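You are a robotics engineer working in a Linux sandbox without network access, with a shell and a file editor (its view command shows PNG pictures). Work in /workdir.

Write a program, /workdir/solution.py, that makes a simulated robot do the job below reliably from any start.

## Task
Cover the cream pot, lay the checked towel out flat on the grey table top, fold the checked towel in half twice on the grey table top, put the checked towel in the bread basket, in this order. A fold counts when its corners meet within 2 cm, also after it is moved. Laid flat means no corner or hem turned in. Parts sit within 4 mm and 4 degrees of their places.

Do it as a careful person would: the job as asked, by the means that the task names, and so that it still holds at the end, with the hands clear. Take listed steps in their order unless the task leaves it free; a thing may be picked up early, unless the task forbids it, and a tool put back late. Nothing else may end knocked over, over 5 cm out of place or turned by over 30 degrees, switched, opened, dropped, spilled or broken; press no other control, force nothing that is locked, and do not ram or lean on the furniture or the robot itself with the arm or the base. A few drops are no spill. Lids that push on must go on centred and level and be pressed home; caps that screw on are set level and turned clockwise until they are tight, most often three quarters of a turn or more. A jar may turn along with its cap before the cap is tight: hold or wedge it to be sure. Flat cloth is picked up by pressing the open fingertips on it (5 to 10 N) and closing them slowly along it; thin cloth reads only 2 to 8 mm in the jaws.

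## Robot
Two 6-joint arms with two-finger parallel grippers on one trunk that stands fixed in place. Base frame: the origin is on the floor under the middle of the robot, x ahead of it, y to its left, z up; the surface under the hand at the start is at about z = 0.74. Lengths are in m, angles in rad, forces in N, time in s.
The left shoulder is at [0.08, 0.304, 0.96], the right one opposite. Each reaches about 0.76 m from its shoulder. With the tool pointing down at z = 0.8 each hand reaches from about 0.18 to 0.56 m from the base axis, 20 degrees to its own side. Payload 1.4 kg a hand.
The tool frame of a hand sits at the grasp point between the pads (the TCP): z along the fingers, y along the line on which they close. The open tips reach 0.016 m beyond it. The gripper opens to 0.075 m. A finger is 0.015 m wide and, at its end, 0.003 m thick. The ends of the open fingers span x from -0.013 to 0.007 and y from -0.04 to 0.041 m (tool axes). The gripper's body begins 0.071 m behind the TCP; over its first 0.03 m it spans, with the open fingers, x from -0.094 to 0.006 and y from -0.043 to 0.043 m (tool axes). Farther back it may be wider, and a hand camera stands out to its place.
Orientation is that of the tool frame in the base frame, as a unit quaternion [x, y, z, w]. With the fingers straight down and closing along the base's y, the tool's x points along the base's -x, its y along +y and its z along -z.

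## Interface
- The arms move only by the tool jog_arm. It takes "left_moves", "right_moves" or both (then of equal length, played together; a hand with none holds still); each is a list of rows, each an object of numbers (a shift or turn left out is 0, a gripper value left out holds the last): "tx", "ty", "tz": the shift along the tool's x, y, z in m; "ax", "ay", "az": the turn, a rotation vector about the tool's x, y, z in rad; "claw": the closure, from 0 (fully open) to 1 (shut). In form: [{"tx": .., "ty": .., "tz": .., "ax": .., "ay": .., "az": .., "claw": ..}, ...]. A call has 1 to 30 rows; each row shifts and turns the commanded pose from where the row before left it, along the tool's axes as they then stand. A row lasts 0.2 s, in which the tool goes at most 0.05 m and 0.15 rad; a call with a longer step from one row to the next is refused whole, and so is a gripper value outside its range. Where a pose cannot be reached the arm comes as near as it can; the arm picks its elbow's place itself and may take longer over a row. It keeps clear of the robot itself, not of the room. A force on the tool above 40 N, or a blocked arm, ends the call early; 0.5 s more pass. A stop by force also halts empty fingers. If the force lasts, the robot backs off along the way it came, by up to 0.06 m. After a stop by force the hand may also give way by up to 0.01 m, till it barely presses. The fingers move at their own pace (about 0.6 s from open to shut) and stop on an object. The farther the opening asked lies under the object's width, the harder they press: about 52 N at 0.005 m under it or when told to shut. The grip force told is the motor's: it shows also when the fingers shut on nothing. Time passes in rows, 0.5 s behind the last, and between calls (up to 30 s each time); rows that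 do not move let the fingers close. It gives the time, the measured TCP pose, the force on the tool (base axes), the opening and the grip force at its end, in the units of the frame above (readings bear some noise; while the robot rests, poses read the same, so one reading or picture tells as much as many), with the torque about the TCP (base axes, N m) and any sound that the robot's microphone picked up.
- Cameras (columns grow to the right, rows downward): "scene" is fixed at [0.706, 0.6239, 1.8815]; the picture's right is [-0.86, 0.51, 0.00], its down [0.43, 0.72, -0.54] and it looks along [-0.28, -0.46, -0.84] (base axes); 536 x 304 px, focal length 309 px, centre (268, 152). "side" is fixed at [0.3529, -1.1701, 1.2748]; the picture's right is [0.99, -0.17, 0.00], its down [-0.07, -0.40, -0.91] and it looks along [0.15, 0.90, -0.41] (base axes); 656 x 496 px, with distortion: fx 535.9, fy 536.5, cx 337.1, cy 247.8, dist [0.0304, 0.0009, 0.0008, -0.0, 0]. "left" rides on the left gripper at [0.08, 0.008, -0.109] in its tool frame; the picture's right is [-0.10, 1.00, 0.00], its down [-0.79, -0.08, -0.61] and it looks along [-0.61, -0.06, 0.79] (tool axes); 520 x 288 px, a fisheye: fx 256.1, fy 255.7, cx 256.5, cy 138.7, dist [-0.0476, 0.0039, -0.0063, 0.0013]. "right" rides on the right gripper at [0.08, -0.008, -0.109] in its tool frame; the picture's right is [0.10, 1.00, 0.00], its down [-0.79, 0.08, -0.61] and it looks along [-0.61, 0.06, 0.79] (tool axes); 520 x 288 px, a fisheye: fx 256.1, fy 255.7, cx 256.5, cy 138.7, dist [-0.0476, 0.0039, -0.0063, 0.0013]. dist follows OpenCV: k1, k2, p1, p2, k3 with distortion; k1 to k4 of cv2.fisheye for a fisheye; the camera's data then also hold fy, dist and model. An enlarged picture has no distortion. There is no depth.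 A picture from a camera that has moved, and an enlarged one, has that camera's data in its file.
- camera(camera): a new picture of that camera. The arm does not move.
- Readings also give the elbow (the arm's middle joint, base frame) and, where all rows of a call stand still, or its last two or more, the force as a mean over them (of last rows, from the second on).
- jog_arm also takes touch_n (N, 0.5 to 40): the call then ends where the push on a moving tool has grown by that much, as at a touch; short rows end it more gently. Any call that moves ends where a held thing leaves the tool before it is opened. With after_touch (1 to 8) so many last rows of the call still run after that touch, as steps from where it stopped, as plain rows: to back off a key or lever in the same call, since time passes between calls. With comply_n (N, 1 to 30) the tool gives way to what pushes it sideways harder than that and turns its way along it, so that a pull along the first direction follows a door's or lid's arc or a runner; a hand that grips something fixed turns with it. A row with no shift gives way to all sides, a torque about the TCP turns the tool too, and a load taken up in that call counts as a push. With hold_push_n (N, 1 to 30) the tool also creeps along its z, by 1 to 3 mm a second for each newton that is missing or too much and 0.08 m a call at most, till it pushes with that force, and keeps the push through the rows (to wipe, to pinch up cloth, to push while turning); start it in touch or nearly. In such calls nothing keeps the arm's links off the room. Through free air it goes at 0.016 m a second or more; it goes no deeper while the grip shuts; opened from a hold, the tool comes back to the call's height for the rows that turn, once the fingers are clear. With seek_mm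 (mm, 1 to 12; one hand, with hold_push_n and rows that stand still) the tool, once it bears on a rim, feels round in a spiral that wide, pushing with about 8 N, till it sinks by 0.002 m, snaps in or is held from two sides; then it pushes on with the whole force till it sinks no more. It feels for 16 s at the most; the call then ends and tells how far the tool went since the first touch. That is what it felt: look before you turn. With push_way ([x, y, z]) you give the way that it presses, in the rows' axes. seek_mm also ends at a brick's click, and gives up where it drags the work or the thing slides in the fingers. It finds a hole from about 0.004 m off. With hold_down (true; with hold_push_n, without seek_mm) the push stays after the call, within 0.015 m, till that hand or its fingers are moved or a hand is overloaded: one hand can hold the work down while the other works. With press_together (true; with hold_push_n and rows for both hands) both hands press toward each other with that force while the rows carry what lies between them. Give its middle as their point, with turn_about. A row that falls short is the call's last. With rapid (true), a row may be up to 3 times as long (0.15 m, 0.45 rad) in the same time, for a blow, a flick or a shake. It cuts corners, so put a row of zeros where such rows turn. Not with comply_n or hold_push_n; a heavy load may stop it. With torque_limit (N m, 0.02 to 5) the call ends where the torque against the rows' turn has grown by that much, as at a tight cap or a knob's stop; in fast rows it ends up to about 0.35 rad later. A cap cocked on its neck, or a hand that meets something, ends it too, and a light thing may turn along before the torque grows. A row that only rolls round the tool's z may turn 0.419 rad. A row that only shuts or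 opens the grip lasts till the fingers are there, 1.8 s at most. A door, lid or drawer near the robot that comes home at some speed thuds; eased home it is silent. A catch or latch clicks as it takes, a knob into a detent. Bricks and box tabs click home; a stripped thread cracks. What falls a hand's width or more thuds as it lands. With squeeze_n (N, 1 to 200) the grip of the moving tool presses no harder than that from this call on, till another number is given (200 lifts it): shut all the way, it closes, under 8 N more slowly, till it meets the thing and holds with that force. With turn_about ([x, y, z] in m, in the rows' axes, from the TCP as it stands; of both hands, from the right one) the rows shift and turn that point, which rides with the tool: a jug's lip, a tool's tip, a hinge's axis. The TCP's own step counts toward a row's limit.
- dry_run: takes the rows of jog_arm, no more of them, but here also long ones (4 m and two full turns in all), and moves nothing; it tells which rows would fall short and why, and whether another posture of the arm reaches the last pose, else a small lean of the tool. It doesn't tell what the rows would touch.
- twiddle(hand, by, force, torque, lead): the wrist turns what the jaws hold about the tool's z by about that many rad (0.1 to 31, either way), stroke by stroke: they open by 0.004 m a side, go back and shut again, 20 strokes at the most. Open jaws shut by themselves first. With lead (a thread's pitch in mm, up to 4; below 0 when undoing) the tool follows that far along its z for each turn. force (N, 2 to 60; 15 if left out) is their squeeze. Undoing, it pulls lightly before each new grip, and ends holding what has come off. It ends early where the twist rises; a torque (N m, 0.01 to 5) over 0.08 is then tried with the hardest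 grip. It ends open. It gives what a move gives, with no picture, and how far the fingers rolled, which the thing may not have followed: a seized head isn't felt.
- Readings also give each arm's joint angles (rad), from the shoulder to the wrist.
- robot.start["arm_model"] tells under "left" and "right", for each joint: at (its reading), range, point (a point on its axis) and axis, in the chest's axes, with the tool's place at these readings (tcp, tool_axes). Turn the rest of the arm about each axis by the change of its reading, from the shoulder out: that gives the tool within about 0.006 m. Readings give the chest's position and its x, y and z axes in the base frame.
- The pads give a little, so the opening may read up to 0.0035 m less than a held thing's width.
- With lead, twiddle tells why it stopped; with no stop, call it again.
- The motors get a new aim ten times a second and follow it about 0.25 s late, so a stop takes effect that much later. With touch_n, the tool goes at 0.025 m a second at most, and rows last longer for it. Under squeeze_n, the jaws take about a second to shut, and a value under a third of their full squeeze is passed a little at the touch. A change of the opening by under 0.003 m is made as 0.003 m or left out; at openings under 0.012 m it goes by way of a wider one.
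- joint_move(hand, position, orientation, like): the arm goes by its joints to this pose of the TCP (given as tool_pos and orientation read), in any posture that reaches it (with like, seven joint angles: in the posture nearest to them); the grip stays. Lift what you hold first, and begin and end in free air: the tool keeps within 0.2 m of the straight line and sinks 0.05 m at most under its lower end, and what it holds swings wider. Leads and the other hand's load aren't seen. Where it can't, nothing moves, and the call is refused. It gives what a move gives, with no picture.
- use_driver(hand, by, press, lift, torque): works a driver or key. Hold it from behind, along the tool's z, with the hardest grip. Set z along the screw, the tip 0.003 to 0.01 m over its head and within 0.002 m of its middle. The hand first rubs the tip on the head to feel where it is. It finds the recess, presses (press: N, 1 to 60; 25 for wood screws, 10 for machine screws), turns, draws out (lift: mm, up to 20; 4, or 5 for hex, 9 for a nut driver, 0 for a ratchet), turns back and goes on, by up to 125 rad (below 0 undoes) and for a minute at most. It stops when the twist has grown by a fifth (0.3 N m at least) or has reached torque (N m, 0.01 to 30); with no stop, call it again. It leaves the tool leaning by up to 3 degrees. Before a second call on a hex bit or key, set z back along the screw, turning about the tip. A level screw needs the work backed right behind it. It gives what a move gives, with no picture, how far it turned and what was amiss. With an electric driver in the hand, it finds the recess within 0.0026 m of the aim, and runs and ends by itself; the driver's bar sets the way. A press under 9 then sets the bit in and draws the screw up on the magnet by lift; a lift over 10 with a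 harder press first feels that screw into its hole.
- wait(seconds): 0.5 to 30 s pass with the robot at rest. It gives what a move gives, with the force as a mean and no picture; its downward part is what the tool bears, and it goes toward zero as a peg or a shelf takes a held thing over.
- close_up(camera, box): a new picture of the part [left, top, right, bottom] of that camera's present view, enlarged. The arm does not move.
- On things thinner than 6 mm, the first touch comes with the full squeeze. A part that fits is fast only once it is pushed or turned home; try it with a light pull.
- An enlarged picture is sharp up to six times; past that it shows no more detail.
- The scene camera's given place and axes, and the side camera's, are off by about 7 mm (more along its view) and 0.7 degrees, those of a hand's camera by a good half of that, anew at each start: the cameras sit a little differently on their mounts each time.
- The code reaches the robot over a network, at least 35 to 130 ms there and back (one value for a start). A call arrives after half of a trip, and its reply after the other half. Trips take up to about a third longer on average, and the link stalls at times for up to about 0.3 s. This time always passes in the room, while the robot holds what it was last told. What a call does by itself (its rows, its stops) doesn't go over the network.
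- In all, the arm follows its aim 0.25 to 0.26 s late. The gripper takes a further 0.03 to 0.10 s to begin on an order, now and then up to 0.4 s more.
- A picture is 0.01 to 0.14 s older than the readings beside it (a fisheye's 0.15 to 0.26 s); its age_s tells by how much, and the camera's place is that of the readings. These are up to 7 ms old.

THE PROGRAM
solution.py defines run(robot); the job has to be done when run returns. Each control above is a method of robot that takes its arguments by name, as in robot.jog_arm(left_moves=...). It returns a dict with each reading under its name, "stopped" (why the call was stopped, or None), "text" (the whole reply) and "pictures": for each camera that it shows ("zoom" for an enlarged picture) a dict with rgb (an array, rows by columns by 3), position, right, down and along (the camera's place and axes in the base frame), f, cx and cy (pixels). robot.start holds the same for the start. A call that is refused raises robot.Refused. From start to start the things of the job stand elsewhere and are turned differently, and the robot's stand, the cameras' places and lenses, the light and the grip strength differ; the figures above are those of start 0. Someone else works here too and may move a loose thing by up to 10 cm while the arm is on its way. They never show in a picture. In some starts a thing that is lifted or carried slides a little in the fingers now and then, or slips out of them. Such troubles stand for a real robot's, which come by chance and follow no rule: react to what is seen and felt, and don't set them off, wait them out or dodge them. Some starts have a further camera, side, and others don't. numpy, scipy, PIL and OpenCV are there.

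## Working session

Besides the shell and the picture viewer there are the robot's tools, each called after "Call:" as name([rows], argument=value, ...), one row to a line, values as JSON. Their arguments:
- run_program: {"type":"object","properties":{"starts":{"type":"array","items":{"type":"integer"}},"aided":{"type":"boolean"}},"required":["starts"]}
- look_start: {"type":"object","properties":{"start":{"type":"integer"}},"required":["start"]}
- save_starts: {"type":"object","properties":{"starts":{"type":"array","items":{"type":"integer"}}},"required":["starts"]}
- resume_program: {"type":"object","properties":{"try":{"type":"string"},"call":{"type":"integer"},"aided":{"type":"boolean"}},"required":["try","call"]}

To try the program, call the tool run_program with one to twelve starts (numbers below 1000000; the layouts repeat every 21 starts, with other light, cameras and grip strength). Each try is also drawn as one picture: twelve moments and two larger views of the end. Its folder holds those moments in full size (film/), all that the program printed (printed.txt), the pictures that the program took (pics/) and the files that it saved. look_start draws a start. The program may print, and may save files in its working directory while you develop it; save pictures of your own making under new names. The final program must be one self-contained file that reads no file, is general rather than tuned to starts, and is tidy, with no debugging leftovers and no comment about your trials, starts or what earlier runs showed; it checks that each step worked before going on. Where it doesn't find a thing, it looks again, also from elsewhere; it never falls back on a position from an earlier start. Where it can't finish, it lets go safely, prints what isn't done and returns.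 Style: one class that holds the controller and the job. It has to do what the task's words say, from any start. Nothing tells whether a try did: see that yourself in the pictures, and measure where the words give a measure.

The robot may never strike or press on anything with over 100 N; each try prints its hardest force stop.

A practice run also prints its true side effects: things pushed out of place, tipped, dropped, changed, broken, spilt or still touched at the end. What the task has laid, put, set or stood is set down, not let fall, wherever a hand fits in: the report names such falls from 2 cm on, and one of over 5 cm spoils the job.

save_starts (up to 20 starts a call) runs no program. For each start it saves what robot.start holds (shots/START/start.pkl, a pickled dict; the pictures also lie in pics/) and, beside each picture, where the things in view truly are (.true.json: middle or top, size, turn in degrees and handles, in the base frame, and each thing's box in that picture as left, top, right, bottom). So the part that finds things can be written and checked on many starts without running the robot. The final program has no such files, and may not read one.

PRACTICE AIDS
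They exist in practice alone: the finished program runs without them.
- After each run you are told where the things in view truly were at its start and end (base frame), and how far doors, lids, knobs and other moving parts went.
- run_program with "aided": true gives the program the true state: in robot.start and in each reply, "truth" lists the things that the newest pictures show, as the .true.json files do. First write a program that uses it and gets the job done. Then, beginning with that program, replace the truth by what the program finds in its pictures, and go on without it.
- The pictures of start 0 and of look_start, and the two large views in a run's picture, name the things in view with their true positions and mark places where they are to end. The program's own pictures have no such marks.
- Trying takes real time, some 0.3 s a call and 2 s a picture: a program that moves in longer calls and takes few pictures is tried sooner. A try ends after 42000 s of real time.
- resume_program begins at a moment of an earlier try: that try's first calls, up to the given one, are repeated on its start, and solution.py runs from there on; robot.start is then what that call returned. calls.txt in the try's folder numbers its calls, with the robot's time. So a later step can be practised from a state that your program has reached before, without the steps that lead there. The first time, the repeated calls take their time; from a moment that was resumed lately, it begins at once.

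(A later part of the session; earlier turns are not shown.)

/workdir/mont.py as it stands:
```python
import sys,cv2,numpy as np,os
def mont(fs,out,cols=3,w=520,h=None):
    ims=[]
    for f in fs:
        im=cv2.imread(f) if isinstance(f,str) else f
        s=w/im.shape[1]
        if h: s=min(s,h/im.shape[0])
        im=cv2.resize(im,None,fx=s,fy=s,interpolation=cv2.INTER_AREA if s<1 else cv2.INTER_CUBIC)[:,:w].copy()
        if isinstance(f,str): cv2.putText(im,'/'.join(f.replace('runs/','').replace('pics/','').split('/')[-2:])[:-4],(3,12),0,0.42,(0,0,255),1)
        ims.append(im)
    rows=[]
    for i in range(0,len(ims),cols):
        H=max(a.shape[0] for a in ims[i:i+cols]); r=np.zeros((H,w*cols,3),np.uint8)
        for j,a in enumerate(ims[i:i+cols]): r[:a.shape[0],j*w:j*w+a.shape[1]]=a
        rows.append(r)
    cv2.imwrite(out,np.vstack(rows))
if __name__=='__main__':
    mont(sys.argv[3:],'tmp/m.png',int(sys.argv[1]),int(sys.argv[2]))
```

```bash
cd /workdir && cat src/40_towel.py
```

```text
    # ------------------------------------------------------------------ handling cloth

    def grasp_place(self, hand, point, along, leeway=1.2):
        """The place on the table whose jaws close most nearly across a direction, with little lean; None if out of reach."""
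        outward = bearing(point - SHOULDER[hand][:2])
        choices = []
        for offset, flip, lean in itertools.product(np.arange(-12, 13) * 0.1, (0, np.pi), np.arange(-12, 19) * 0.05):
            roll = wrap(bearing(along) + flip + offset - outward)
            cost = 2 * abs(offset) + 0.7 * abs(lean) + 0.1 * abs(roll) + max(abs(roll) - 1.6, 0)
            if abs(offset) <= leeway and abs(roll) < JOINT_HIGH[5] + 0.3:
                choices.append((cost, outward + roll, lean))
        for _, heading, lean in sorted(choices):
            if all(self.orientation(hand, place_at(point, height, heading, lean), 0) is not None for height in (-0.035, 0.04)):
                return place_at(point, 0, heading, lean)
        return None

    def pinch(self, places, width=FULL_OPENING, draw=(0, 0), press=7, rise=0.05):
        """Press the open fingertips on the table at their places, shut them and lift. Tells whether they caught cloth.

        While the jaws shut, the hand may be drawn along their line, so that one finger stays and the other sweeps.
        """
        if any(place is None for place in places.values()):
            raise RuntimeError("the towel lies out of reach")
        closure = 1 - width / FULL_OPENING
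        self.move({hand: [self.raised(hand), shifted(place, rise=0.11), shifted(place, rise=0.02)] for hand, place in places.items()}, claw=closure)
        self.settle(places, 0.0025, 2)
        # The soft arm slides outward as it presses, so it aims a little toward its shoulder.
        self.nudge({hand: np.r_[0.005 * unit(SHOULDER[hand][:2] - place[:2]), -0.023 - press / 1000] for hand, place in places.items()})
        shares = np.r_[0, 0, np.linspace(0.2, 1, 5), 1] if np.any(draw) else np.array([0, 0, 1, 1])
        paths = {hand: [(self.aimed[hand][0] + share * np.r_[draw, 0], self.aimed[hand][1]) for share in shares[1:]] for hand in places}
        claws = closure + (1 - closure) * (shares[:-1] if np.any(draw) else np.array([0, 0, 1]))
        down = np.mean([-UP @ self.aimed[hand][1] for hand in places], 0)
        self.follow(paths, claws, hold_push_n=press, push_way=unit(down).tolist())
        for hand in places:
            self.place[hand][:2] += draw
        try:
            self.move({hand: [shifted(place, draw, rise)] for hand, place in places.items()}, pace=0.02)
        except RuntimeError:
            return False
        self.note("pinched", {hand: round(self.opening(hand), 4) for hand in places})
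        return all(map(self.holds, places))

    def holds(self, hand):
        return 0.0011 < self.opening(hand) < 0.025

    def check_hold(self, hands):
        if not all(map(self.holds, hands)):
            raise RuntimeError("the towel has slipped from the jaws")

    def can_take(self, hand, corner):
        return self.grasp_place(hand, corner.tip + INSET * corner.inward, corner.inward, 0.9) is not None

    def take_corner(self, hand, corner):
        """Look at a corner from close by and pinch it."""
        for inset in (INSET, 0.024, 0.03):
            place = self.grasp_place(hand, corner.tip + inset * corner.inward, corner.inward)
            if place is None:
                break
            self.move({hand: [self.raised(hand), shifted(place, rise=0.13)]}, claw=0, rest=2)
            corner = self.same_corner(self.towel_in([self.look(hand, WIDE_BOX)]), corner)
            self.note("corner", hand, corner.tip, round(corner.likeness, 2))
            if self.pinch({hand: self.grasp_place(hand, corner.tip + inset * corner.inward, corner.inward)}, 2 * inset + 0.01):
                self.backward[hand], self.likeness[hand] = corner.inward @ way(self.place[hand][3]) < 0, corner.likeness
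                return
        raise RuntimeError("the jaws do not catch the corner")

    def take_hem(self, hem):
        """Pinch both corners of a hem, the first giving slack for the second."""
        first = max(HANDS, key=lambda hand: norm(hem.corners[hand].tip - SHOULDER[hand][:2]))
        second = OTHER[first]
        self.take_corner(first, hem.corners[first])
        self.move({first: [shifted(self.place[first], 0.025 * unit(hem.corners[second].tip - hem.corners[first].tip), -0.02)]})
        self.take_corner(second, hem.corners[second])
        self.check_hold(HANDS)

    def let_go(self, hands, gap=0.045):
        """Open the jaws and draw the fingers back off the cloth."""
        self.settle(hands, 0.004, 1)
        self.note("setting", *hands)
        self.grip(hands, gap)
        backs = {hand: -0.045 * self.orientation(hand, self.place[hand])[:, 2] for hand in hands}
        self.move({hand: [shifted(self.place[hand], back[:2], back[2] + rise) for rise in (0, 0.06)] for hand, back in backs.items()}, pace=0.025)

    def give_up_hold(self, hand):
        self.grip([hand], FULL_OPENING)
        self.park(hand)

    def set_down(self, hand):
        """Lower what a hand trails onto the free part of the table and leave it there."""
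        aside = np.clip(self.on_table(self.place[hand])[1], self.basket_edge + 0.15, TABLE_HALF[1] - 0.08)
        self.move({hand: [self.station(hand, LANE, aside, 0.03)]})
        self.let_go([hand], 0.06)
        self.park(hand)

    def recover(self):
        """After a setback: set down on the table what the hands hold, and take them clear."""
        holder = next((hand for hand in HANDS if self.holds(hand) and self.place[hand][2] > TABLE_Z + 0.08), None)
        for hand in HANDS:
            if hand != holder:
                self.give_up_hold(hand)
        if holder:
            self.trail_out(holder, CORNER_HANG)
            self.set_down(holder)

    # ------------------------------------------------------------------ laying the towel out flat

    def span_places(self, ahead, centre, height, apart, trailing=0.0):
        """Places of both hands with the towel between them; its corners point inward, or by an angle toward the robot."""
        places = {}
        for hand in HANDS:
            place = self.station(hand, ahead, centre + apart / 2 * SIDE[hand], height)
            heading = self.table_turn + SIDE[hand] * (np.pi * self.backward[hand] - np.pi / 2 - trailing)
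            place[3] += np.clip(heading - place[3], -1.6, 1.6)
            # The wrists reach high up only with the fingers leaning forward.
            place[4:] = np.interp(height, [0.1, 0.39], [0, 0.55]) * way(self.table_turn - place[3])
            places[hand] = place
        return places

    def stretch(self):
        """Hang the towel between the hands and draw them apart till it is taut. Returns how far apart they are."""
        def distance():
            return norm(self.fingertips("left") - self.fingertips("right"))

        def carry(places, **options):
            self.move({hand: [place] for hand, place in places.items()}, **options)

        centre = min(self.centre, self.on_table(np.array([0.4, 0.1]))[1])
        apart = max(distance() - 0.02, 0.26)
        ends = self.span_places(-0.13, centre, 0.38, apart)
        middle = (self.place["left"][:2] + self.place["right"][:2] + ends["left"][:2] + ends["right"][:2]) / 4
        line = unit(unit(self.place["left"][:2] - self.place["right"][:2]) + across(way(self.table_turn)))
        self.move({hand: [place_at(middle + apart / 2 * SIDE[hand] * line, 0.24, (self.place[hand][3] + ends[hand][3]) / 2), ends[hand]]
                   for hand in HANDS}, pace=0.04)
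        for attempt in range(5):
            before = distance()
            try:
                carry(self.span_places(-0.13, centre, 0.38, 0.6), pace=0.012, touch_n=9)
                break
            except RuntimeError:
                self.check_hold(HANDS)
            pull = (np.array(self.state["right_force"]) - self.state["left_force"])[:2] @ across(way(self.table_turn))
            self.note("stretched", round(distance(), 3), round(pull, 1))
            if pull > 4.5 or attempt and distance() < before + 0.008:
                break
        return distance()

    def lay(self, centre, apart, yaws, course, fling):
        """Carry the towel, hanging between both hands, through (ahead, height) pairs."""
        steps = [self.span_places(ahead, centre, height, apart, np.interp(height, [0.04, 0.15], yaws[::-1])) for ahead, height in course]
        self.move({hand: [steps[0][hand]] for hand in HANDS}, pace=0.035, rest=3)
        self.check_hold(HANDS)
        self.note("hanging")
        self.move({hand: [step[hand] for step in steps[1:]] for hand in HANDS}, rest=1, **({"pace": 0.14, "rapid": True} if fling else {"pace": 0.028}))
        self.check_hold(HANDS)

    def trail_out(self, hand, hang):
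        """Lift the towel, which hangs by so much from one hand, and trail it out along the table to that hand's side."""
        side, limit = SIDE[hand], TABLE_HALF[1] - 0.04
        tail = np.clip(self.on_table(np.array([0.4, -0.18 * side]))[1], self.basket_edge + 0.08, limit - 0.05)
        head = min(tail + 0.48 * side, limit)
        height = np.sqrt(max((hang - 0.04)**2 - (head - tail)**2, 0.08**2))
        self.move({hand: [np.r_[self.place[hand][:2], max(self.place[hand][2], TABLE_Z + 0.3), self.place[hand][3:]],
                          self.station(hand, LANE, tail + 0.1 * side, hang + 0.03), self.station(hand, LANE, tail, hang + 0.03),
                          self.station(hand, LANE, tail + 0.08 * side, hang - 0.025), self.station(hand, LANE, head, height)]})
        return head

    def draw_out(self, hand, hang):
        """Trail the towel out with one hand and find its tail with the other."""
        other = OTHER[hand]
        head = self.trail_out(hand, hang)
        self.check_hold([hand])
        self.move({other: [self.station(other, LANE - 0.08, head - 0.44 * SIDE[hand], 0.3, 0)]}, claw=0, rest=2)
        towel = self.towel_in([self.look(other, WIDE_BOX)])
        self.note("shot", "tail")
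        return self.outermost(towel, towel.points, SIDE[other] * across(way(self.table_turn)))

    def take_heap(self, hand, towel):
        """Pinch the towel somewhere near its middle."""
        for aside in (0.05, -0.05, 0):
            self.regard(hand, at_height(towel.points.mean(0), TABLE_Z), 0.2)
            towel = self.towel_in([self.look(hand, WIDE_BOX)])
            depth = ndimage.distance_transform_edt(towel.mask)[towel.mask] * CELL
            points = towel.points[depth > min(0.045, 0.8 * depth.max())]
            point = points[norm(points - towel.points.mean(0) - [0, aside]).argmin()]
            if self.pinch({hand: self.grasp_place(hand, point, point - SHOULDER[hand][:2])}):
                return
        raise RuntimeError("the jaws do not catch the towel")

    def take_any_corner(self, towel, doubt):
        """Take a corner that shows, or else draw the towel out till one does. Returns the hand that has it."""
        def nearer(point):
            return "left" if point[1] > -0.02 else "right"

        corners = [corner for corner in towel.corners if corner.likeness > 0.3 + doubt and self.can_take(nearer(corner.tip), corner)]
        corner = max(corners, key=lambda corner: corner.likeness, default=None)
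        hand = nearer(corner.tip if corner else towel.points.mean(0) + [0, 0.1])
        self.park(OTHER[hand])
        if corner is None:
            self.take_heap(hand, towel)
            corner = self.draw_out(hand, HEAP_HANG)
            self.set_down(hand)
            hand = OTHER[hand]
        self.take_corner(hand, corner)
        return hand

    def open_up(self, hand):
        """From one corner in a hand to the towel stretched between both. Returns how far apart they hold it."""
        for _ in range(3):
            self.take_corner(OTHER[hand], self.draw_out(hand, CORNER_HANG))
            apart = self.stretch()
            if apart > LEAST_SPAN:
                return apart
            self.give_up_hold(hand)
            hand = OTHER[hand]
        raise RuntimeError("the towel does not open")

    def long_hems(self, towel):
        """Pairs of corners between which a long hem lies on top, the likeliest first."""
        hems = []
        for pair in itertools.combinations(towel.corners, 2):
            left, right = sorted(pair, key=lambda corner: -self.on_table(corner.tip)[1])
            length, along = norm(left.tip - right.tip), unit(left.tip - right.tip)
            inward = across(along) * np.sign(across(along) @ (left.inward + right.inward))
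            strip = np.linspace(left.tip - 0.04 * along, right.tip + 0.04 * along, 30) + 0.025 * inward
            aligned = (on_map(towel.weave * towel.mask, strip) * np.exp(-4j * bearing(along))).real.mean()
            score = aligned - 4 * abs(length - TOWEL_LONG) + 0.15 * (left.likeness + right.likeness)
            if score > 0.3 and -0.11 < length - TOWEL_LONG < 0.03 and self.can_take("left", left) and self.can_take("right", right):
                hems.append(SimpleNamespace(score=score, corners={"left": left, "right": right}, far=inward @ way(self.table_turn) < 0))
        return sorted(hems, key=lambda hem: -hem.score)

    def spread(self, apart, away, fling=True, trailing=0.75):
        """Lay the towel out from the stretched edge that is held, away from the robot or toward it."""
        hang = np.interp(apart, [0.37, 0.44, 0.52], [0.34, 0.31, 0.265])
        centre = min(self.centre, TABLE_HALF[1] - 0.035 - apart / 2)
        end = self.board_edge - 0.036 - max(0.31 - hang, 0) / 2
        nearest = self.on_table(np.array([0.2, 0.0]))[0]
        if not away:
            end = max(nearest - 0.02, self.board_edge - 0.321)
            course = [(-0.05, hang + 0.05), (0.0, hang + 0.02), (-0.09, hang - 0.025), (end + 0.05, 0.07), (end, 0.03)]
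        elif fling:
            back = max(end - 0.255, nearest + 0.025)
            course = [(back + 0.19, hang + 0.055), (back + 0.125, hang + 0.075), (back, hang + 0.07), (back + 0.06, hang), (back + 0.06, hang - 0.12),
                      (back + 0.095, 0.1), (end - 0.065, 0.06), (end - 0.04, 0.045), (end - 0.018, 0.036), (end, 0.03)]
        else:
            start = max(nearest, -0.385)
            drop = hang - 0.04 if start < -0.37 else hang + 0.01
            course = [(start + 0.08, hang + 0.05), (start + 0.035, hang + 0.035), (start, drop), (start + 0.08, drop - 0.035), (end - 0.047, 0.07), (end, 0.03)]
        self.lay(centre, apart - 0.01, np.array([trailing, 0.75]) * (1 if away else -1), course, fling and away)
        self.let_go(HANDS)

    def is_flat(self, towel):
        box, gaps = self.rectangle_of(towel)
        sides = np.sort(norm(box[1:3] - box[:2]))
        self.note("flat?", round(towel.area, 3), sides, gaps, self.on_table(box)[:, 0])
        return towel.area > 0.98 and gaps.max() < 0.022 and (abs(sides - 0.012 - [TOWEL_SHORT, TOWEL_LONG]) < 0.02).all()
```

```bash
cd /workdir && cat src/50_fold.py src/devtail.py tmp/base.py tmp/e6.py build.sh v.sh
```

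```text
    # ------------------------------------------------------------------ folding the towel and putting it away

    def frame_of(self, towel):
        """The middle of the rectangle round the towel, and the steps from there to its far and its left side."""
        box = self.rectangle_of(towel)[0]
        ahead, aside = sorted((box[1:3] - box[:2]) / 2, key=lambda step: -abs(unit(step) @ way(self.table_turn)))
        return box.mean(0), ahead * np.sign(ahead @ way(self.table_turn)), aside * np.sign(aside @ across(way(self.table_turn)))

    @staticmethod
    def reach_of(towel, point, direction):
        """How far the cloth goes on from a point in a direction."""
        offsets = towel.points - point
        return (offsets[abs(offsets @ across(direction)) < 0.02] @ direction).max()

    @staticmethod
    def course(origin, direction, heading, steps):
        """Places along a line, from rows of the distance, the height and the fingers' backward slant."""
        back = -direction @ np.c_[way(heading), across(way(heading))]
        return [place_at(origin + distance * direction, height, heading, *(slant * back)) for distance, height, slant in steps]

    def trail(self, courses, gap=0.035):
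        """Lift the cloth clear of the table, trail it out along its course and let it go."""
        self.move({hand: [np.r_[self.place[hand][:2], course[0][2], self.place[hand][3:]]] for hand, course in courses.items()}, pace=0.03)
        self.note("shot2", "lifted")
        self.move({hand: course[:1] for hand, course in courses.items()}, pace=0.03, rest=4)
        self.check_hold(courses)
        self.note("shot2", "hangs")
        self.move({hand: course[1:] for hand, course in courses.items()}, pace=0.02, rest=1)
        self.check_hold(courses)
        self.note("shot2", "down")
        self.let_go(courses, gap)

    def fold_lengthwise(self, towel):
        """Pinch up the middle of both short hems and trail the two halves out, one on the other."""
        middle, ahead, aside = self.frame_of(towel)
        places = {}
        for hand in HANDS:
            outward = SIDE[hand] * unit(aside)
            hem = towel.points[(towel.points - middle) @ outward > norm(aside) - 0.05]
            level = middle + np.percentile((hem - middle) @ unit(ahead), [3, 97]).mean() * unit(ahead)
            places[hand] = self.grasp_place(hand, level + (self.reach_of(towel, level, outward) - 0.015) * outward, aside, 0.15)
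        if not self.pinch(places, rise=0.025):
            raise RuntimeError("the jaws do not catch the short hems")
        self.note("shot2", "ridge")
        apart = norm(self.fingertips("left") - self.fingertips("right"))
        travel = min(0.23, -0.03 - self.on_table(np.array([0.29, 0.0]))[0])
        centre = np.clip(self.on_table(np.array([0.4, 0.0]))[1], self.basket_edge + 0.29, 0.33)
        steps = ((0, 0.172, 0), (0, 0.147, 0), (travel - 0.125, 0.102, 0.18), (travel - 0.028, 0.045, 0.54), (travel, 0.022, 0.6))
        self.trail({hand: self.course(self.spot(-0.03, centre + apart / 2 * SIDE[hand]), -way(self.table_turn),
                                      self.table_turn + np.pi / 2 * np.sign(self.place[hand][3] - self.table_turn), steps) for hand in HANDS})
        return centre

    def fold_across(self, towel):
        """Pinch up the middle of the strip and draw both its ends up over the table's left edge, which keeps them from turning under."""
        middle, ahead, _ = self.frame_of(towel)
        middle = middle + unit(ahead) * (self.reach_of(towel, middle, unit(ahead)) - self.reach_of(towel, middle, -unit(ahead))) / 2
        self.park("right")
        if not self.pinch({"left": self.grasp_place("left", middle, ahead, 0.15)}, rise=0.03):
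            raise RuntimeError("the jaws do not catch the strip")
        self.note("shot2", "ridge")
        lane = max(-0.19, self.on_table(np.array([0.33, 0.0]))[0])
        travel = max(0.3, TABLE_HALF[1] - self.on_table(np.array([0.4, 0.08]))[1])
        steps = ((-0.06, 0.25, 0), (-0.06, 0.1, 0), (0.02, 0.08, 0.2), (0.14, 0.04, 0.5), (travel, 0.022, 0.6))
        self.trail({"left": self.course(self.spot(lane, TABLE_HALF[1]), -across(way(self.table_turn)), self.table_turn, steps)})
        return TABLE_HALF[1] - travel + 0.08

    def scoop(self, towel):
        """Slide the right hand's lower finger under the last crease and shut the jaws on all four layers."""
        middle, ahead, aside = self.frame_of(towel)
        inward = unit(aside)
        crease = middle - inward * self.reach_of(towel, middle, -inward)
        start = place_at(crease - 0.003 * inward - 0.018 * unit(ahead), 0.018, bearing(ahead), 0, 1.1)
        self.park("left")
        self.move({"right": [self.raised("right"), shifted(start, rise=0.1), shifted(start, rise=0.02)]}, claw=0.47)
        self.settle(["right"], 0.0025, 2)
        self.nudge({"right": -0.026 * UP})
        self.nudge({"right": np.r_[0.052 * inward, 0]}, 0.005, touch_n=18)
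        self.grip(["right"], 0)
        self.note("scooped", self.opening("right"))
        self.move({"right": [shifted(self.place["right"], rise=0.06), place_at(crease + 0.09 * inward, 0.15, start[3])]}, pace=0.025)

    def put_in_basket(self, towel):
        """Take the folded towel by its crease and draw it over the basket's far rim onto its floor."""
        self.scoop(towel)
        along = way(self.basket[2])
        steps = ((-0.04, 0.25, 0), (-0.04, 0.21, 0), (0.03, 0.198, 0.1), (0.095, 0.158, 0.3), (0.135, 0.1, 0.4), (0.16, 0.07, 0.4), (0.222, 0.03, 0.4))
        self.trail({"right": self.course(self.basket[:2] + BASKET_HALF[0] * along, -along, self.basket[2] - np.pi / 2, steps)}, 0.03)
        self.park("right")


# ======== development harness
import pickle, sys, time, traceback
np.set_printoptions(precision=3, suppress=True, linewidth=200)
class Logged:
    def __init__(s, robot):
        s._r = robot; s.start = robot.start; s.Refused = robot.Refused; s.log = [('start', {}, robot.start)]; s.th = {}; s.t0 = time.time(); s.t = 0
        s.note(robot.start)
    def note(s, r):
        for t in r.get('truth', []): s.th[t['name']] = t
        s.t = r.get('time_s', s.t)
    def __getattr__(s, n):
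        def f(**k):
            try: r = getattr(s._r, n)(**k)
            except s.Refused as e:
                s.say('REFUSED', n, list(k), str(e)[:200])
                if 'push_way' not in k: raise RuntimeError('refused')
                k.pop('push_way')
                try: r = getattr(s._r, n)(**k)
                except s.Refused: k.pop('hold_push_n'); r = getattr(s._r, n)(**k)
            s.log.append((n, k, r)); s.note(r)
            odd = [q + ': ' + str(v)[:150] for q, v in r.items() if 'reach' in q or q == 'stopped' and v or 'sound' in q or 'heard' in q]
            if odd: s.say('!!', *odd)
            return r
        return f
    def say(s, *a): print('[%d %.0fs %.0fr]' % (len(s.log) - 1, s.t, time.time() - s.t0), *a, flush=True)
    def towel(s, tag=''):
        t = s.th.get('checked towel')
        if t: s.say(tag, 'towel', np.array(t['own_corners']).tolist(), t['lies_open'], t['top_z']); return np.array(t['own_corners'])
def dev_zoom(J, cam, P, rad):
    if cam not in J.robot.start.get('pictures', {}): v = J.look(cam)
    else: v = J.view_of(cam, J.robot.start['pictures'][cam])
    H, W = v['rgb'].shape[:2]; u = project(v, P); d = rad * v['f'] / norm(np.array(P) - v['position']); u = np.clip(u, 5, [W - 5, H - 5])
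    return J.look(cam, [int(max(0, u[0] - d)), int(max(0, u[1] - d)), int(min(W, u[0] + d)), int(min(H, u[1] + d))])
def packed(log):
    pack = lambda p: {**p, 'rgb': cv2.imencode('.jpg', p['rgb'][..., ::-1], [cv2.IMWRITE_JPEG_QUALITY, 96, cv2.IMWRITE_JPEG_SAMPLING_FACTOR, cv2.IMWRITE_JPEG_SAMPLING_FACTOR_444])[1].tobytes()}
    return [(n, k, {**r, 'pictures': {c: pack(p) for c, p in r.get('pictures', {}).items()}}) for n, k, r in log]
def run(robot):
    out = sys.stdout; sys.stdout = open('out.txt', 'w'); R = Logged(robot)
    try: experiment(R)
    except Exception: traceback.print_exc(file=sys.stdout); print(traceback.format_exc()[-80:], file=out)
    finally: R.say('end'); sys.stdout.close(); sys.stdout = out; pickle.dump(packed(R.log), open('log.pkl', 'wb'))
LAYOUTS={0: [0.564, 0.436, 0.345, -0.363], 1: [0.595, 0.196, 0.45, -0.518], 2: [0.734, 0.29, 0.483, -0.496], 3: [0.275, 0.726, 0.716, 0.027], 4: [0.647, 0.035, 0.401, -0.687], 5: [0.607, 0.198, 0.441, -0.519], 6: [0.656, 0.304, 0.441, -0.395], 7: [0.681, 0.192, 0.45, -0.525], 8: [0.641, 0.042, 0.395, -0.688], 9: [0.695, 0.303, 0.41, -0.423], 10: [0.6, 0.283, 0.445, -0.453], 11: [0.622, 0.21, 0.439, -0.56], 12: [0.605, 0.341, 0.373, -0.436], 13: [0.579, 0.261, 0.391, -0.447], 14: [0.693, 0.396, 0.41, -0.324], 15: [0.497, 0.336, 0.304, -0.402], 16: [0.645, 0.432, 0.44, -0.322], 17: [0.695, 0.179, 0.441, -0.586], 18: [0.593, 0.278, 0.345, -0.514], 19: [0.643, 0.276, 0.379, -0.512], 20: [0.655, 0.297, 0.413, -0.448]}
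def layout(R):
    k=np.array(R.th['sour cream lid']['centre'][:2]+R.th['basket']['top'][:2]); return min(LAYOUTS,key=lambda s:norm(k-LAYOUTS[s]))
def setup(R):
    J=TowelJob(R)
    def note(*a):
        R.say(*a); th=R.th
        if a[0]=='table' and 'grey table top' in th: T=th['grey table top']; R.say('  ERR',(a[1]-np.r_[T['top'][:2],np.radians(T['yaw']+90)])*[1000,1000,57.3])
        if a[0]=='basket' and 'basket' in th: T=th['basket']; R.say('  ERR',(a[1]-np.r_[T['top'][:2],np.radians(T['yaw']+90)])*[1000,1000,57.3])
        if a[0] in('inspected','lid held') and 'sour cream lid' in th: R.say('  TRUE',th['sour cream pot']['centre'],th['sour cream lid']['centre'],th['sour cream lid']['tilt'])
        if a[0] in('hanging','laid','TROUBLE','shot','shot2'):
            P=at_height(J.spot(-0.17,J.centre),0.8)
            if a[0]=='shot2':
                H=[J.fingertips(h) for h in HANDS if J.holds(h)]; P=np.mean(H,0) if H else np.mean(fresh(J,R),0); P[2]=(P[2]+.74)/2
            dev_zoom(J,'side' if a[0] in('shot2','hanging') and 'side' in R.start['pictures'] and not(a[0]=='shot2' and P[1]<-.3 and P[1]*R.start['pictures']['side']['position'][1]>0) else 'scene',P,0.4 if a[0]!='shot2' else 0.25); R.towel()
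        if a[0]=='setting':
            for h in a[1:]: R.say(h,J.fingertips(h))
    J.note=note
    return J
def gaps(R,tag,pairs):
    C=R.towel(); R.say('GAP',tag,[((C[a]-C[b])*1000).round().tolist() for a,b in pairs])
def fresh(J,R):
    if not any(t['name']=='checked towel' for t in R.log[-1][2].get('truth',[])): J.look('scene')
    return np.array(R.th['checked towel']['own_corners'])
KEYS='joint_error base_error mount table_middle table_turn pot lid basket basket_edge board_edge centre'.split()
def keep(J): pickle.dump({k:getattr(J,k) for k in KEYS},open('job.pkl','wb'))
def restore(R):
    now=R.wait(seconds=0.5); R.camera(camera='scene'); t0=R.start['time_s']
    s=min(STATES,key=lambda s:min(abs(t-t0)+1000*norm(np.array(p)-now['left_tool_pos']) for t,p in STATES[s][2])); st,d,_=STATES[s]
    R.start={**st,'pictures':{c:{**p,'rgb':np.zeros(p['rgb'],np.uint8)} for c,p in st['pictures'].items()}}
    J=setup(R); J.__dict__.update(d); J.state=now; keep(J); pickle.dump(R.start,open('start.pkl','wb'))
    for h in HANDS: J.take_stock(h)
    R.say('restored',s); return J,s
ORDER=[0,1,2,4,5,6,7,9,12,13,15,16]
def flatten(J,R,limit,k):
    setbacks=0
    for round_ in range(20):
        towel=J.overlook(); J.note('laid')
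        if J.is_flat(towel) or R.th['checked towel']['lies_open']>=0.97: R.say('FLAT'); return towel
        if R.t>limit: return None
        try:
            hems=J.long_hems(towel) if towel.area>0.35 and setbacks<2 else []
            fling=(k+round_)%3!=0 or J.table_middle[0]<0.55; trailing=(.6,-0.15)[(k//2+round_)%2]
            R.say('ROUND',round_,round(towel.area,2),[(round(h.score,2),h.far) for h in hems],[round(c.likeness,2) for c in towel.corners])
            if hems:
                J.take_hem(hems[0]); apart=J.stretch(); away=hems[0].far or k%2==1
                if apart<LEAST_SPAN:
                    hand=max(HANDS,key=J.likeness.get); J.give_up_hold(OTHER[hand]); apart=J.open_up(hand); away=True
            else: apart=J.open_up(J.take_any_corner(towel,setbacks*.4)); away=True
            R.say('LAY apart %.3f away %d fling %d trailing %.2f far %s'%(apart,away,fling,trailing,hems[0].far if hems else None))
            J.spread(apart,away,fling,trailing); setbacks=0
        except RuntimeError as e:
            J.note('TROUBLE',e); setbacks+=1
            try: J.recover()
            except RuntimeError as e: R.say('RECOVER',e); J.grip(HANDS,0.07); [J.park(h) for h in HANDS]
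def experiment(R):
    s=layout(R); k=ORDER.index(s) if s in ORDER else s
    press=7; slant=.6; depths=(.082,); kind=((0,0),(-1,-1),(-1,0))[k%3]
    R.say('layout',s,k,kind)
    J=setup(R); J.survey()
    try: J.cover_pot(); R.say('COVERED')
    except RuntimeError as e: R.say('NOT COVERED',e); J.lid=J.pot.copy(); J.grip(HANDS,0.07); [J.park(h) for h in HANDS]
    towel=flatten(J,R,R.t+340,k)
    if towel is None: return
    centre=J.fold_lengthwise(towel,press,slant); towel=J.overlook(aside=centre); J.note('shot'); gaps(R,1,((0,3),(1,2)))
    closed=J.fold_across(towel,depths,press,slant); towel=J.overlook(aside=J.on_table(closed)[1]+0.1); J.note('shot'); gaps(R,2,((0,3),(1,2),(0,1),(2,3)))
    J.put_in_basket(towel,closed,kind,slant if any(kind) else 10); dev_zoom(J,'scene',at_height(J.basket,0.75),0.22); gaps(R,3,((0,3),(1,2),(0,1),(2,3)))
#!/bin/bash
cd /workdir; cat src/[0-9]*.py src/devtail.py "$@" > solution.py; python3 -m py_compile solution.py; date
#!/bin/bash
# v.sh EXP "dict": build with a variant
cd /workdir; echo "V=$2" > tmp/var.py; ./build.sh tmp/st.py tmp/base.py tmp/var.py $1
```

```bash
cd /workdir && cat tmp/rounds.py tmp/h1.py dev.py tmp/p4.py; ls runs; ls runs/016_start43
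```

```text
import re,sys,glob
run=sys.argv[1]
for f in sorted(glob.glob(f'runs/{run}_start*/out.txt'),key=lambda f:int(re.search(r'start(\d+)',f)[1])):
    s=re.search(r'start(\d+)',f)[1]
    if sys.argv[2:] and s not in sys.argv[2:]: continue
    o=[]; op=None
    for l in open(f):
        l=re.sub(r'np\.float\d+\(([^)]*)\)',r'\1',l).replace('np.','').strip(); m=re.match(r'\[(\d+) (\d+)s \d+r\]\s+(.*)',l)
        if not m: continue
        c,t,x=m.groups()
        if x.startswith('layout'): o.append(x)
        if x.startswith('towel'): op=x.split()[-2]
        if x.startswith('flat?'): o.append(f'={op}@{c}')
        if x.startswith('ROUND'): o.append('\n    '+('H' if '[(' in x else '-'))
        if x.startswith('LAY'): w=x.split(); o.append(f"{w[2]} {'A' if w[4]=='1' else 'T'}{'f' if w[6]=='1' and w[4]=='1' else 's'} y{w[8]} {w[10][0]} ({c})")
        if x.startswith(('TROUBLE','RECOVER','NOT','FLAT','GAP')): o.append(f'[{c}] '+x[:90])
    print(s,*o)
import sys,itertools; sys.path.insert(0,'.')
from dev import *
ims=[]; cols=int(sys.argv[2])
for a in sys.argv[3:]:
    s,ii=a.split(':'); J,V,L=scene_job(f'{sys.argv[1]}_start{s}')
    for i in ii.split(','):
        t,C=towel_at(J,V,L,int(i)); im=label(show_towel(t,pts=C),f'{s}:{i} a={t.area:.2f}'); ims.append(im)
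        idx=lambda c:(lambda d:int(d.argmin()) if d.min()<.03 else '-')(S.norm(C[:,:2]-c.tip))
        ct=J.can_take; J.can_take=lambda *a:True; hs=J.long_hems(t); J.can_take=ct
        print(s,i,[(idx(c),round(float(c.likeness),2)) for c in t.corners],[(round(float(h.score),2),'F' if h.far else 'N',[idx(c) for c in h.corners.values()],[ct(k,c) for k,c in h.corners.items()]) for h in hs])
mont(ims,'tmp/m.png',cols,1560//cols)
"""offline helpers"""
import glob,pickle,json,sys,os,types,numpy as np,cv2
from mont import mont
np.set_printoptions(precision=4,suppress=True,linewidth=200)
def source(): return ''.join(open(f).read() for f in sorted(glob.glob('/workdir/src/[0-9]*.py')))
S=types.ModuleType('S'); open('/workdir/tmp/cur.py','w').write(source()); exec(compile(source(),'/workdir/tmp/cur.py','exec'),S.__dict__)
def log(run):
    L=pickle.load(open(f'/workdir/runs/{run}/log.pkl','rb'))
    for n,k,r in L:
        for p in r.get('pictures',{}).values():
            if isinstance(p['rgb'],bytes): p['rgb']=cv2.imdecode(np.frombuffer(p['rgb'],np.uint8),1)[...,::-1].copy()
    return L
def job(start): return S.TowelJob(types.SimpleNamespace(start=start,Refused=ValueError))
def truth(s):
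    th={}
    for f in glob.glob(f'/workdir/shots/{s%21}/pics/*.true.json')+glob.glob(f'/workdir/shots/{s%21+21}/pics/*.true.json'):
        for t in json.load(open(f))['things']: th[t['name']]=t
    return th
def rect(c,size,yaw,z):
    a=np.radians(yaw); R=np.array([[np.cos(a),-np.sin(a)],[np.sin(a),np.cos(a)]])
    C=np.array([[-1,-1],[1,-1],[1,1],[-1,1],[-1,-1]])*np.array(size[:2])/2@R.T+c[:2]
    P=np.vstack([np.linspace(C[i],C[i+1],40) for i in range(4)]); return np.c_[P,np.full(len(P),z)]
def draw(v,pts=(),k=1,col=(0,0,255),r=1,im=None):
    if im is None: im=cv2.resize(v['rgb'][...,::-1],None,fx=k,fy=k,interpolation=cv2.INTER_CUBIC).copy()
    for P in pts:
        for u in S.project(v,np.reshape(P,(-1,3))):
            if abs(u).max()<1e4: cv2.circle(im,(int((u[0]+.5)*k),int((u[1]+.5)*k)),r,col,-1)
    return im
def outlines(th):
    a=np.linspace(0,6.3,40); c=th['sour cream pot']['centre']; T=th['grey table top']; B=th['basket']; Sb=th['serving board']
    return np.c_[c[0]+.037*np.cos(a),c[1]+.037*np.sin(a),a*0+.803],rect(T['top'],T['size'],T['yaw'],.74),rect(B['top'],[.235,.305],B['yaw']+90,.785),rect(Sb['centre'],Sb['size'],Sb['yaw'],.748)
def replay(run):
    """job with calibration and all views {call: view}"""
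    L=log(run); J=job(L[0][2]); V={}
    for i,(n,k,r) in enumerate(L):
        if 'left_tool_pos' in r: J.state=r
        if n in('camera','close_up'): V[i]=J.view_of(k['camera'],r['pictures'].get('zoom') or r['pictures'][k['camera']])
    f=f'/workdir/runs/{run}/cal.pkl'
    if os.path.exists(f): J.joint_error,J.base_error,J.mount=pickle.load(open(f,'rb'))
    else:
        J.calibrate([v for v in V.values() if v['camera'] in S.HANDS and v.get('model')=='fisheye'][:12 if run<'014' else 16]); pickle.dump((J.joint_error,J.base_error,J.mount),open(f,'wb'))
    for v in V.values():
        if v['camera'] in S.HANDS: J.locate(v)
    return J,V,L
def heat(x,lo,hi): return cv2.applyColorMap(np.clip((np.nan_to_num(x,nan=lo)-lo)/(hi-lo)*255,0,255).astype(np.uint8),cv2.COLORMAP_JET)
def show_towel(t,k=2,pts=(),box=None,dots=()):
    im=np.clip(np.exp(t.colours)*140,0,255).astype(np.uint8)[...,::-1]*t.seen[...,None]
    c=t.points.mean(0); lo,hi=(np.array([c[0]-.23,c[1]-.33]),np.array([c[0]+.23,c[1]+.33])) if box is None else map(np.array,box)
    i0=np.maximum(((lo-S.GRID[0,0])/S.CELL).astype(int),0); i1=((hi-S.GRID[0,0])/S.CELL).astype(int)
    cut=lambda a:cv2.resize(a[i0[0]:i1[0],i0[1]:i1[1]],None,fx=k,fy=k,interpolation=cv2.INTER_LINEAR)
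    im=cut(im.astype(np.uint8)).copy(); m=cut(t.mask.astype(np.uint8)*255)>127; im[m^S.ndimage.binary_erosion(m)]=(0,255,255)
    px=lambda p:tuple((((np.array(p[:2])-S.GRID[0,0])/S.CELL-i0+.5)*k).astype(int)[::-1].tolist())
    for c in t.corners: cv2.circle(im,px(c.tip),4,(0,0,255),1); cv2.line(im,px(c.tip),px(c.tip+c.inward*.025),(0,0,255),2)
    for p in pts: cv2.drawMarker(im,px(p),(0,255,0),cv2.MARKER_TILTED_CROSS,9,2)
    for p in dots: cv2.circle(im,px(p),4,(255,0,255),-1)
    return im[::-1,::-1].copy()
def scene_job(run):
    J,V,L=replay(run); th={}
    for n,k,r in L:
        for t in r.get('truth',[]): th.setdefault(t['name'],t)
    T=th['grey table top']; J.table_middle=np.array(T['top'][:2]); J.table_turn=np.radians(T['yaw']+90); J.note=lambda *a:None
    J.pot=np.r_[J.spot(.05,.305),.803,0,0]; J.lid=J.pot.copy(); J.board_edge=.003
    B=th['basket']; J.basket=np.r_[B['top'][:2],np.radians(B['yaw']+90)]; J.centre=np.clip(J.on_table(np.array([.4,0]))[1],0.26,0.345)
    a=J.basket[2]-J.table_turn; J.basket_edge=J.on_table(J.basket)[1]+abs(np.sin(a))*0.15+np.cos(a)*0.1175
    return J,V,L
def corners_at(L,i):
    for n,k,r in L[i::-1]:
        for t in r.get('truth',[]):
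            if t['name']=='checked towel': return np.array(t['own_corners'])
    return []
def towel_at(J,V,L,i,**k):
    """map from the hand views that end at or just before call i"""
    j=max(q for q in V if q<=i and V[q]['camera'] in S.HANDS); hv=lambda q:q in V and V[q]['camera'] in S.HANDS; vs=[V[j]]+([V[q] for q in (j-1,j-3,j-4) if hv(q)] if hv(j-1) else [])
    t=J.towel_in(vs); return t,corners_at(L,j)
def label(im,s): cv2.putText(im,s,(3,14),0,0.5,(0,255,0),1); return im
import sys; sys.path.insert(0,'.')
from dev import *
ims=[]; cols=int(sys.argv[2])
for a in sys.argv[3:]:
    s,ii=a.split(':'); J,V,L=scene_job(f'{sys.argv[1]}_start{s}')
    for i in ii.split(','):
        try:
            t,C=towel_at(J,V,L,int(i)); ims.append(label(show_towel(t,pts=C),f'{s}:{i} a={t.area:.2f}'))
        except RuntimeError as e: print(s,i,e)
mont(ims,'tmp/m.png',cols,1560//cols)
003_start0
004_start0
005_start0
005_start12
005_start16
006_start0
006_start1
006_start10
006_start2
006_start4
006_start6
007_start0
007_start1
007_start12
007_start13
007_start6
007_start7
007_start8
007_start9
008_start0
009_start0
009_start1
009_start12
009_start15
009_start16
009_start2
009_start4
009_start6
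010_start0
010_start1
010_start10
010_start12
010_start13
010_start15
010_start16
010_start2
010_start4
010_start6
010_start7
010_start8
011_start10
012_start6
013_start0
013_start1
013_start10
013_start11
013_start12
013_start13
013_start2
013_start20
013_start4
013_start5
013_start6
013_start7
014_start0
014_start14
014_start15
014_start16
014_start17
014_start19
014_start2
014_start3
014_start4
014_start7
014_start8
014_start9
015_start0
015_start1
015_start12
015_start14
015_start15
015_start16
015_start2
015_start4
015_start5
015_start6
015_start7
015_start9
016_start42
016_start43
016_start44
016_start46
016_start47
016_start48
016_start49
016_start51
016_start54
016_start55
016_start57
016_start58
017_start7
018_start7
019_start7
020_start7
021_start7
022_start7
023_start7
cal.pkl
calls.txt
film
film.png
log.pkl
out.txt
pics
printed.txt
solution.py
```

```bash
cd /workdir && OMP_NUM_THREADS=1 python3 tmp/rounds.py 016 2>&1 | head -120; nproc; free -g
```

```text
42 layout 0 0 (0, 0) =0.23@73 
    - 0.561 Af y0.60 N (113) =0.5@126 
    H 0.561 Af y-0.15 F (162) =0.51@175 
    H 0.434 Ts y0.60 F (194) [200] TROUBLE a move fell short (out of reach) [205] RECOVER a move fell short (out of reach)
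43 layout 1 1 (-1, -1) =0.2@71 
    - 0.549 Af y0.60 N (112) =0.35@125 
    - 0.577 Af y-0.15 N (149) =0.52@161 
    H 0.445 As y0.60 F (189) =0.96@202 [202] FLAT [224] GAP 1 [[-4.0, -1.0, -3.0], [-6.0, -1.0, -1.0]] [248] GAP 2 [[66.0, 74.0, -4.0], [-28.0, 19.0, 0.0], [24.0, -32.0, -3.0], [70.0, 87.0, -1.0]] [266] GAP 3 [[118.0, -246.0, -18.0], [6.0, 18.0, -5.0], [-4.0, 5.0, 1.0], [116.0, -269.0, -14.0]
44 layout 2 2 (-1, 0) =0.19@72 
    - 0.546 Af y-0.15 N (111) =0.42@124 
    - 0.567 As y0.60 N (148) =0.54@161 
    - 0.582 Af y-0.15 N (185) =0.59@198 
    - 0.435 Af y0.60 N (223) =0.63@236 
    H 0.436 As y-0.15 T (256) =0.57@269
46 layout 4 3 (0, 0) =0.19@70 
    - 0.390 Af y-0.15 N (111) =0.33@124 
    - 0.578 Af y0.60 N (148) =0.54@161 
    - 0.568 Af y-0.15 N (184) =0.53@197 
    - 0.449 Af y0.60 N (220) =0.32@233 
    - 0.537 Af y-0.15 N (255) =0.41@268
47 layout 5 4 (-1, -1) [37] TROUBLE lid the lid is not where it was [63] TROUBLE lid the lid is not where it was [89] TROUBLE lid the lid is not where it was [115] TROUBLE lid the lid is not where it was [130] NOT COVERED the lid does not sit on the pot =0.23@139 
    - 0.571 Af y0.60 N (179) =0.57@192 
    H [213] TROUBLE the jaws do not catch the corner =0.57@225 
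    - [247] TROUBLE a move fell short (stopped in row 4 (left hand): the held thing left the tool; the =0.38@264 
    - 0.596 Af y-0.15 N (304) =0.33@317 
    - 0.575 Af y0.60 N (358) =0.55@371
48 layout 6 5 (-1, 0) =0.21@71 
    - 0.554 Af y0.60 N (112) =0.44@125 
    - 0.552 As y-0.15 N (167) =0.45@180 
    - 0.506 Af y0.60 N (205) =0.51@218 
    H 0.416 Af y-0.15 F (237) =0.65@250 
    - 0.555 As y0.60 N (274) [275] TROUBLE a move fell short (stopped in row 3 (left hand): the held thing left the tool; the =0.24@292
49 layout 7 6 (0, 0) =0.21@73 
    - 0.583 As y-0.15 N (111) =0.57@124 
    H 0.428 Ts y0.60 F (144) =0.78@157 
    H 0.433 Af y-0.15 T (175) =0.82@188 
    H 0.450 Ts y0.60 F (208) =0.84@221 
    H 0.429 Ts y-0.15 F (241) =0.74@254 
    H 0.452 Af y0.60 T (273) =0.77@286
51 layout 9 7 (-1, -1) =0.21@75 
    - 0.572 Af y-0.15 N (114) =0.57@127 
    H 0.428 Af y0.60 F (147) =0.8@160 
    H 0.426 As y-0.15 F (179) =0.82@192 
    H 0.425 Af y0.60 F (211) =0.85@224 
    H 0.452 Af y-0.15 F (243) =0.85@256 
    H 0.428 As y0.60 F (275) =0.81@288
54 layout 12 8 (-1, 0) =0.21@71 
    - 0.579 Af y0.60 N (111) =0.5@124 
    H 0.512 Af y-0.15 F (161) =0.52@174 
    H 0.433 Ts y0.60 F (192) =0.68@205 
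    H 0.427 Ts y-0.15 F (224) =0.65@237 
    H [248] TROUBLE the towel lies out of reach =0.69@260 
    H 0.441 Af y-0.15 T (279) =0.87@292
55 layout 13 9 (0, 0) [49] TROUBLE lid the pot is not where it was =0.23@97 
    - 0.474 Af y0.60 N (120) =0.47@133 
    - 0.555 Af y-0.15 N (174) =0.5@187 
    H 0.456 Af y0.60 F (206) =0.77@219 
    H 0.435 Af y-0.15 F (237) =0.84@250 
    H 0.400 Af y0.60 F (276) =0.68@289 
    H 0.397 Af y-0.15 F (307) =0.74@320
57 layout 15 10 (-1, -1) =0.21@71 
    - 0.563 Af y-0.15 N (110) =0.53@123 
    - 0.473 Af y0.60 N (166) =0.54@179 
    - [183] TROUBLE a move fell short (out of reach) =0.54@194 
    - [198] TROUBLE a move fell short (out of reach) =0.54@209 
    - 0.581 Af y-0.15 N (250) =0.5@263
58 layout 16 11 (-1, 0) =0.21@73 
    - 0.561 Af y-0.15 N (114) =0.59@127 
    - 0.580 As y0.60 N (149) =0.57@162 
    H 0.444 Af y-0.15 F (180) =0.81@193 
    H 0.442 Af y0.60 T (212) =0.87@225 
    H 0.415 As y-0.15 F (244) =0.82@257
2
               total        used        free      shared  buff/cache   available
Mem:               3           0           3           0           0           3
Swap:              0           0           0
```

```bash
cd /workdir && OMP_NUM_THREADS=1 python3 tmp/p4.py 016 4 49:157,188,221,254 51:160,192,224,256 54:292 55:219,250 58:193,225,257 48:250 44:269
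```

```text
(no output)
```

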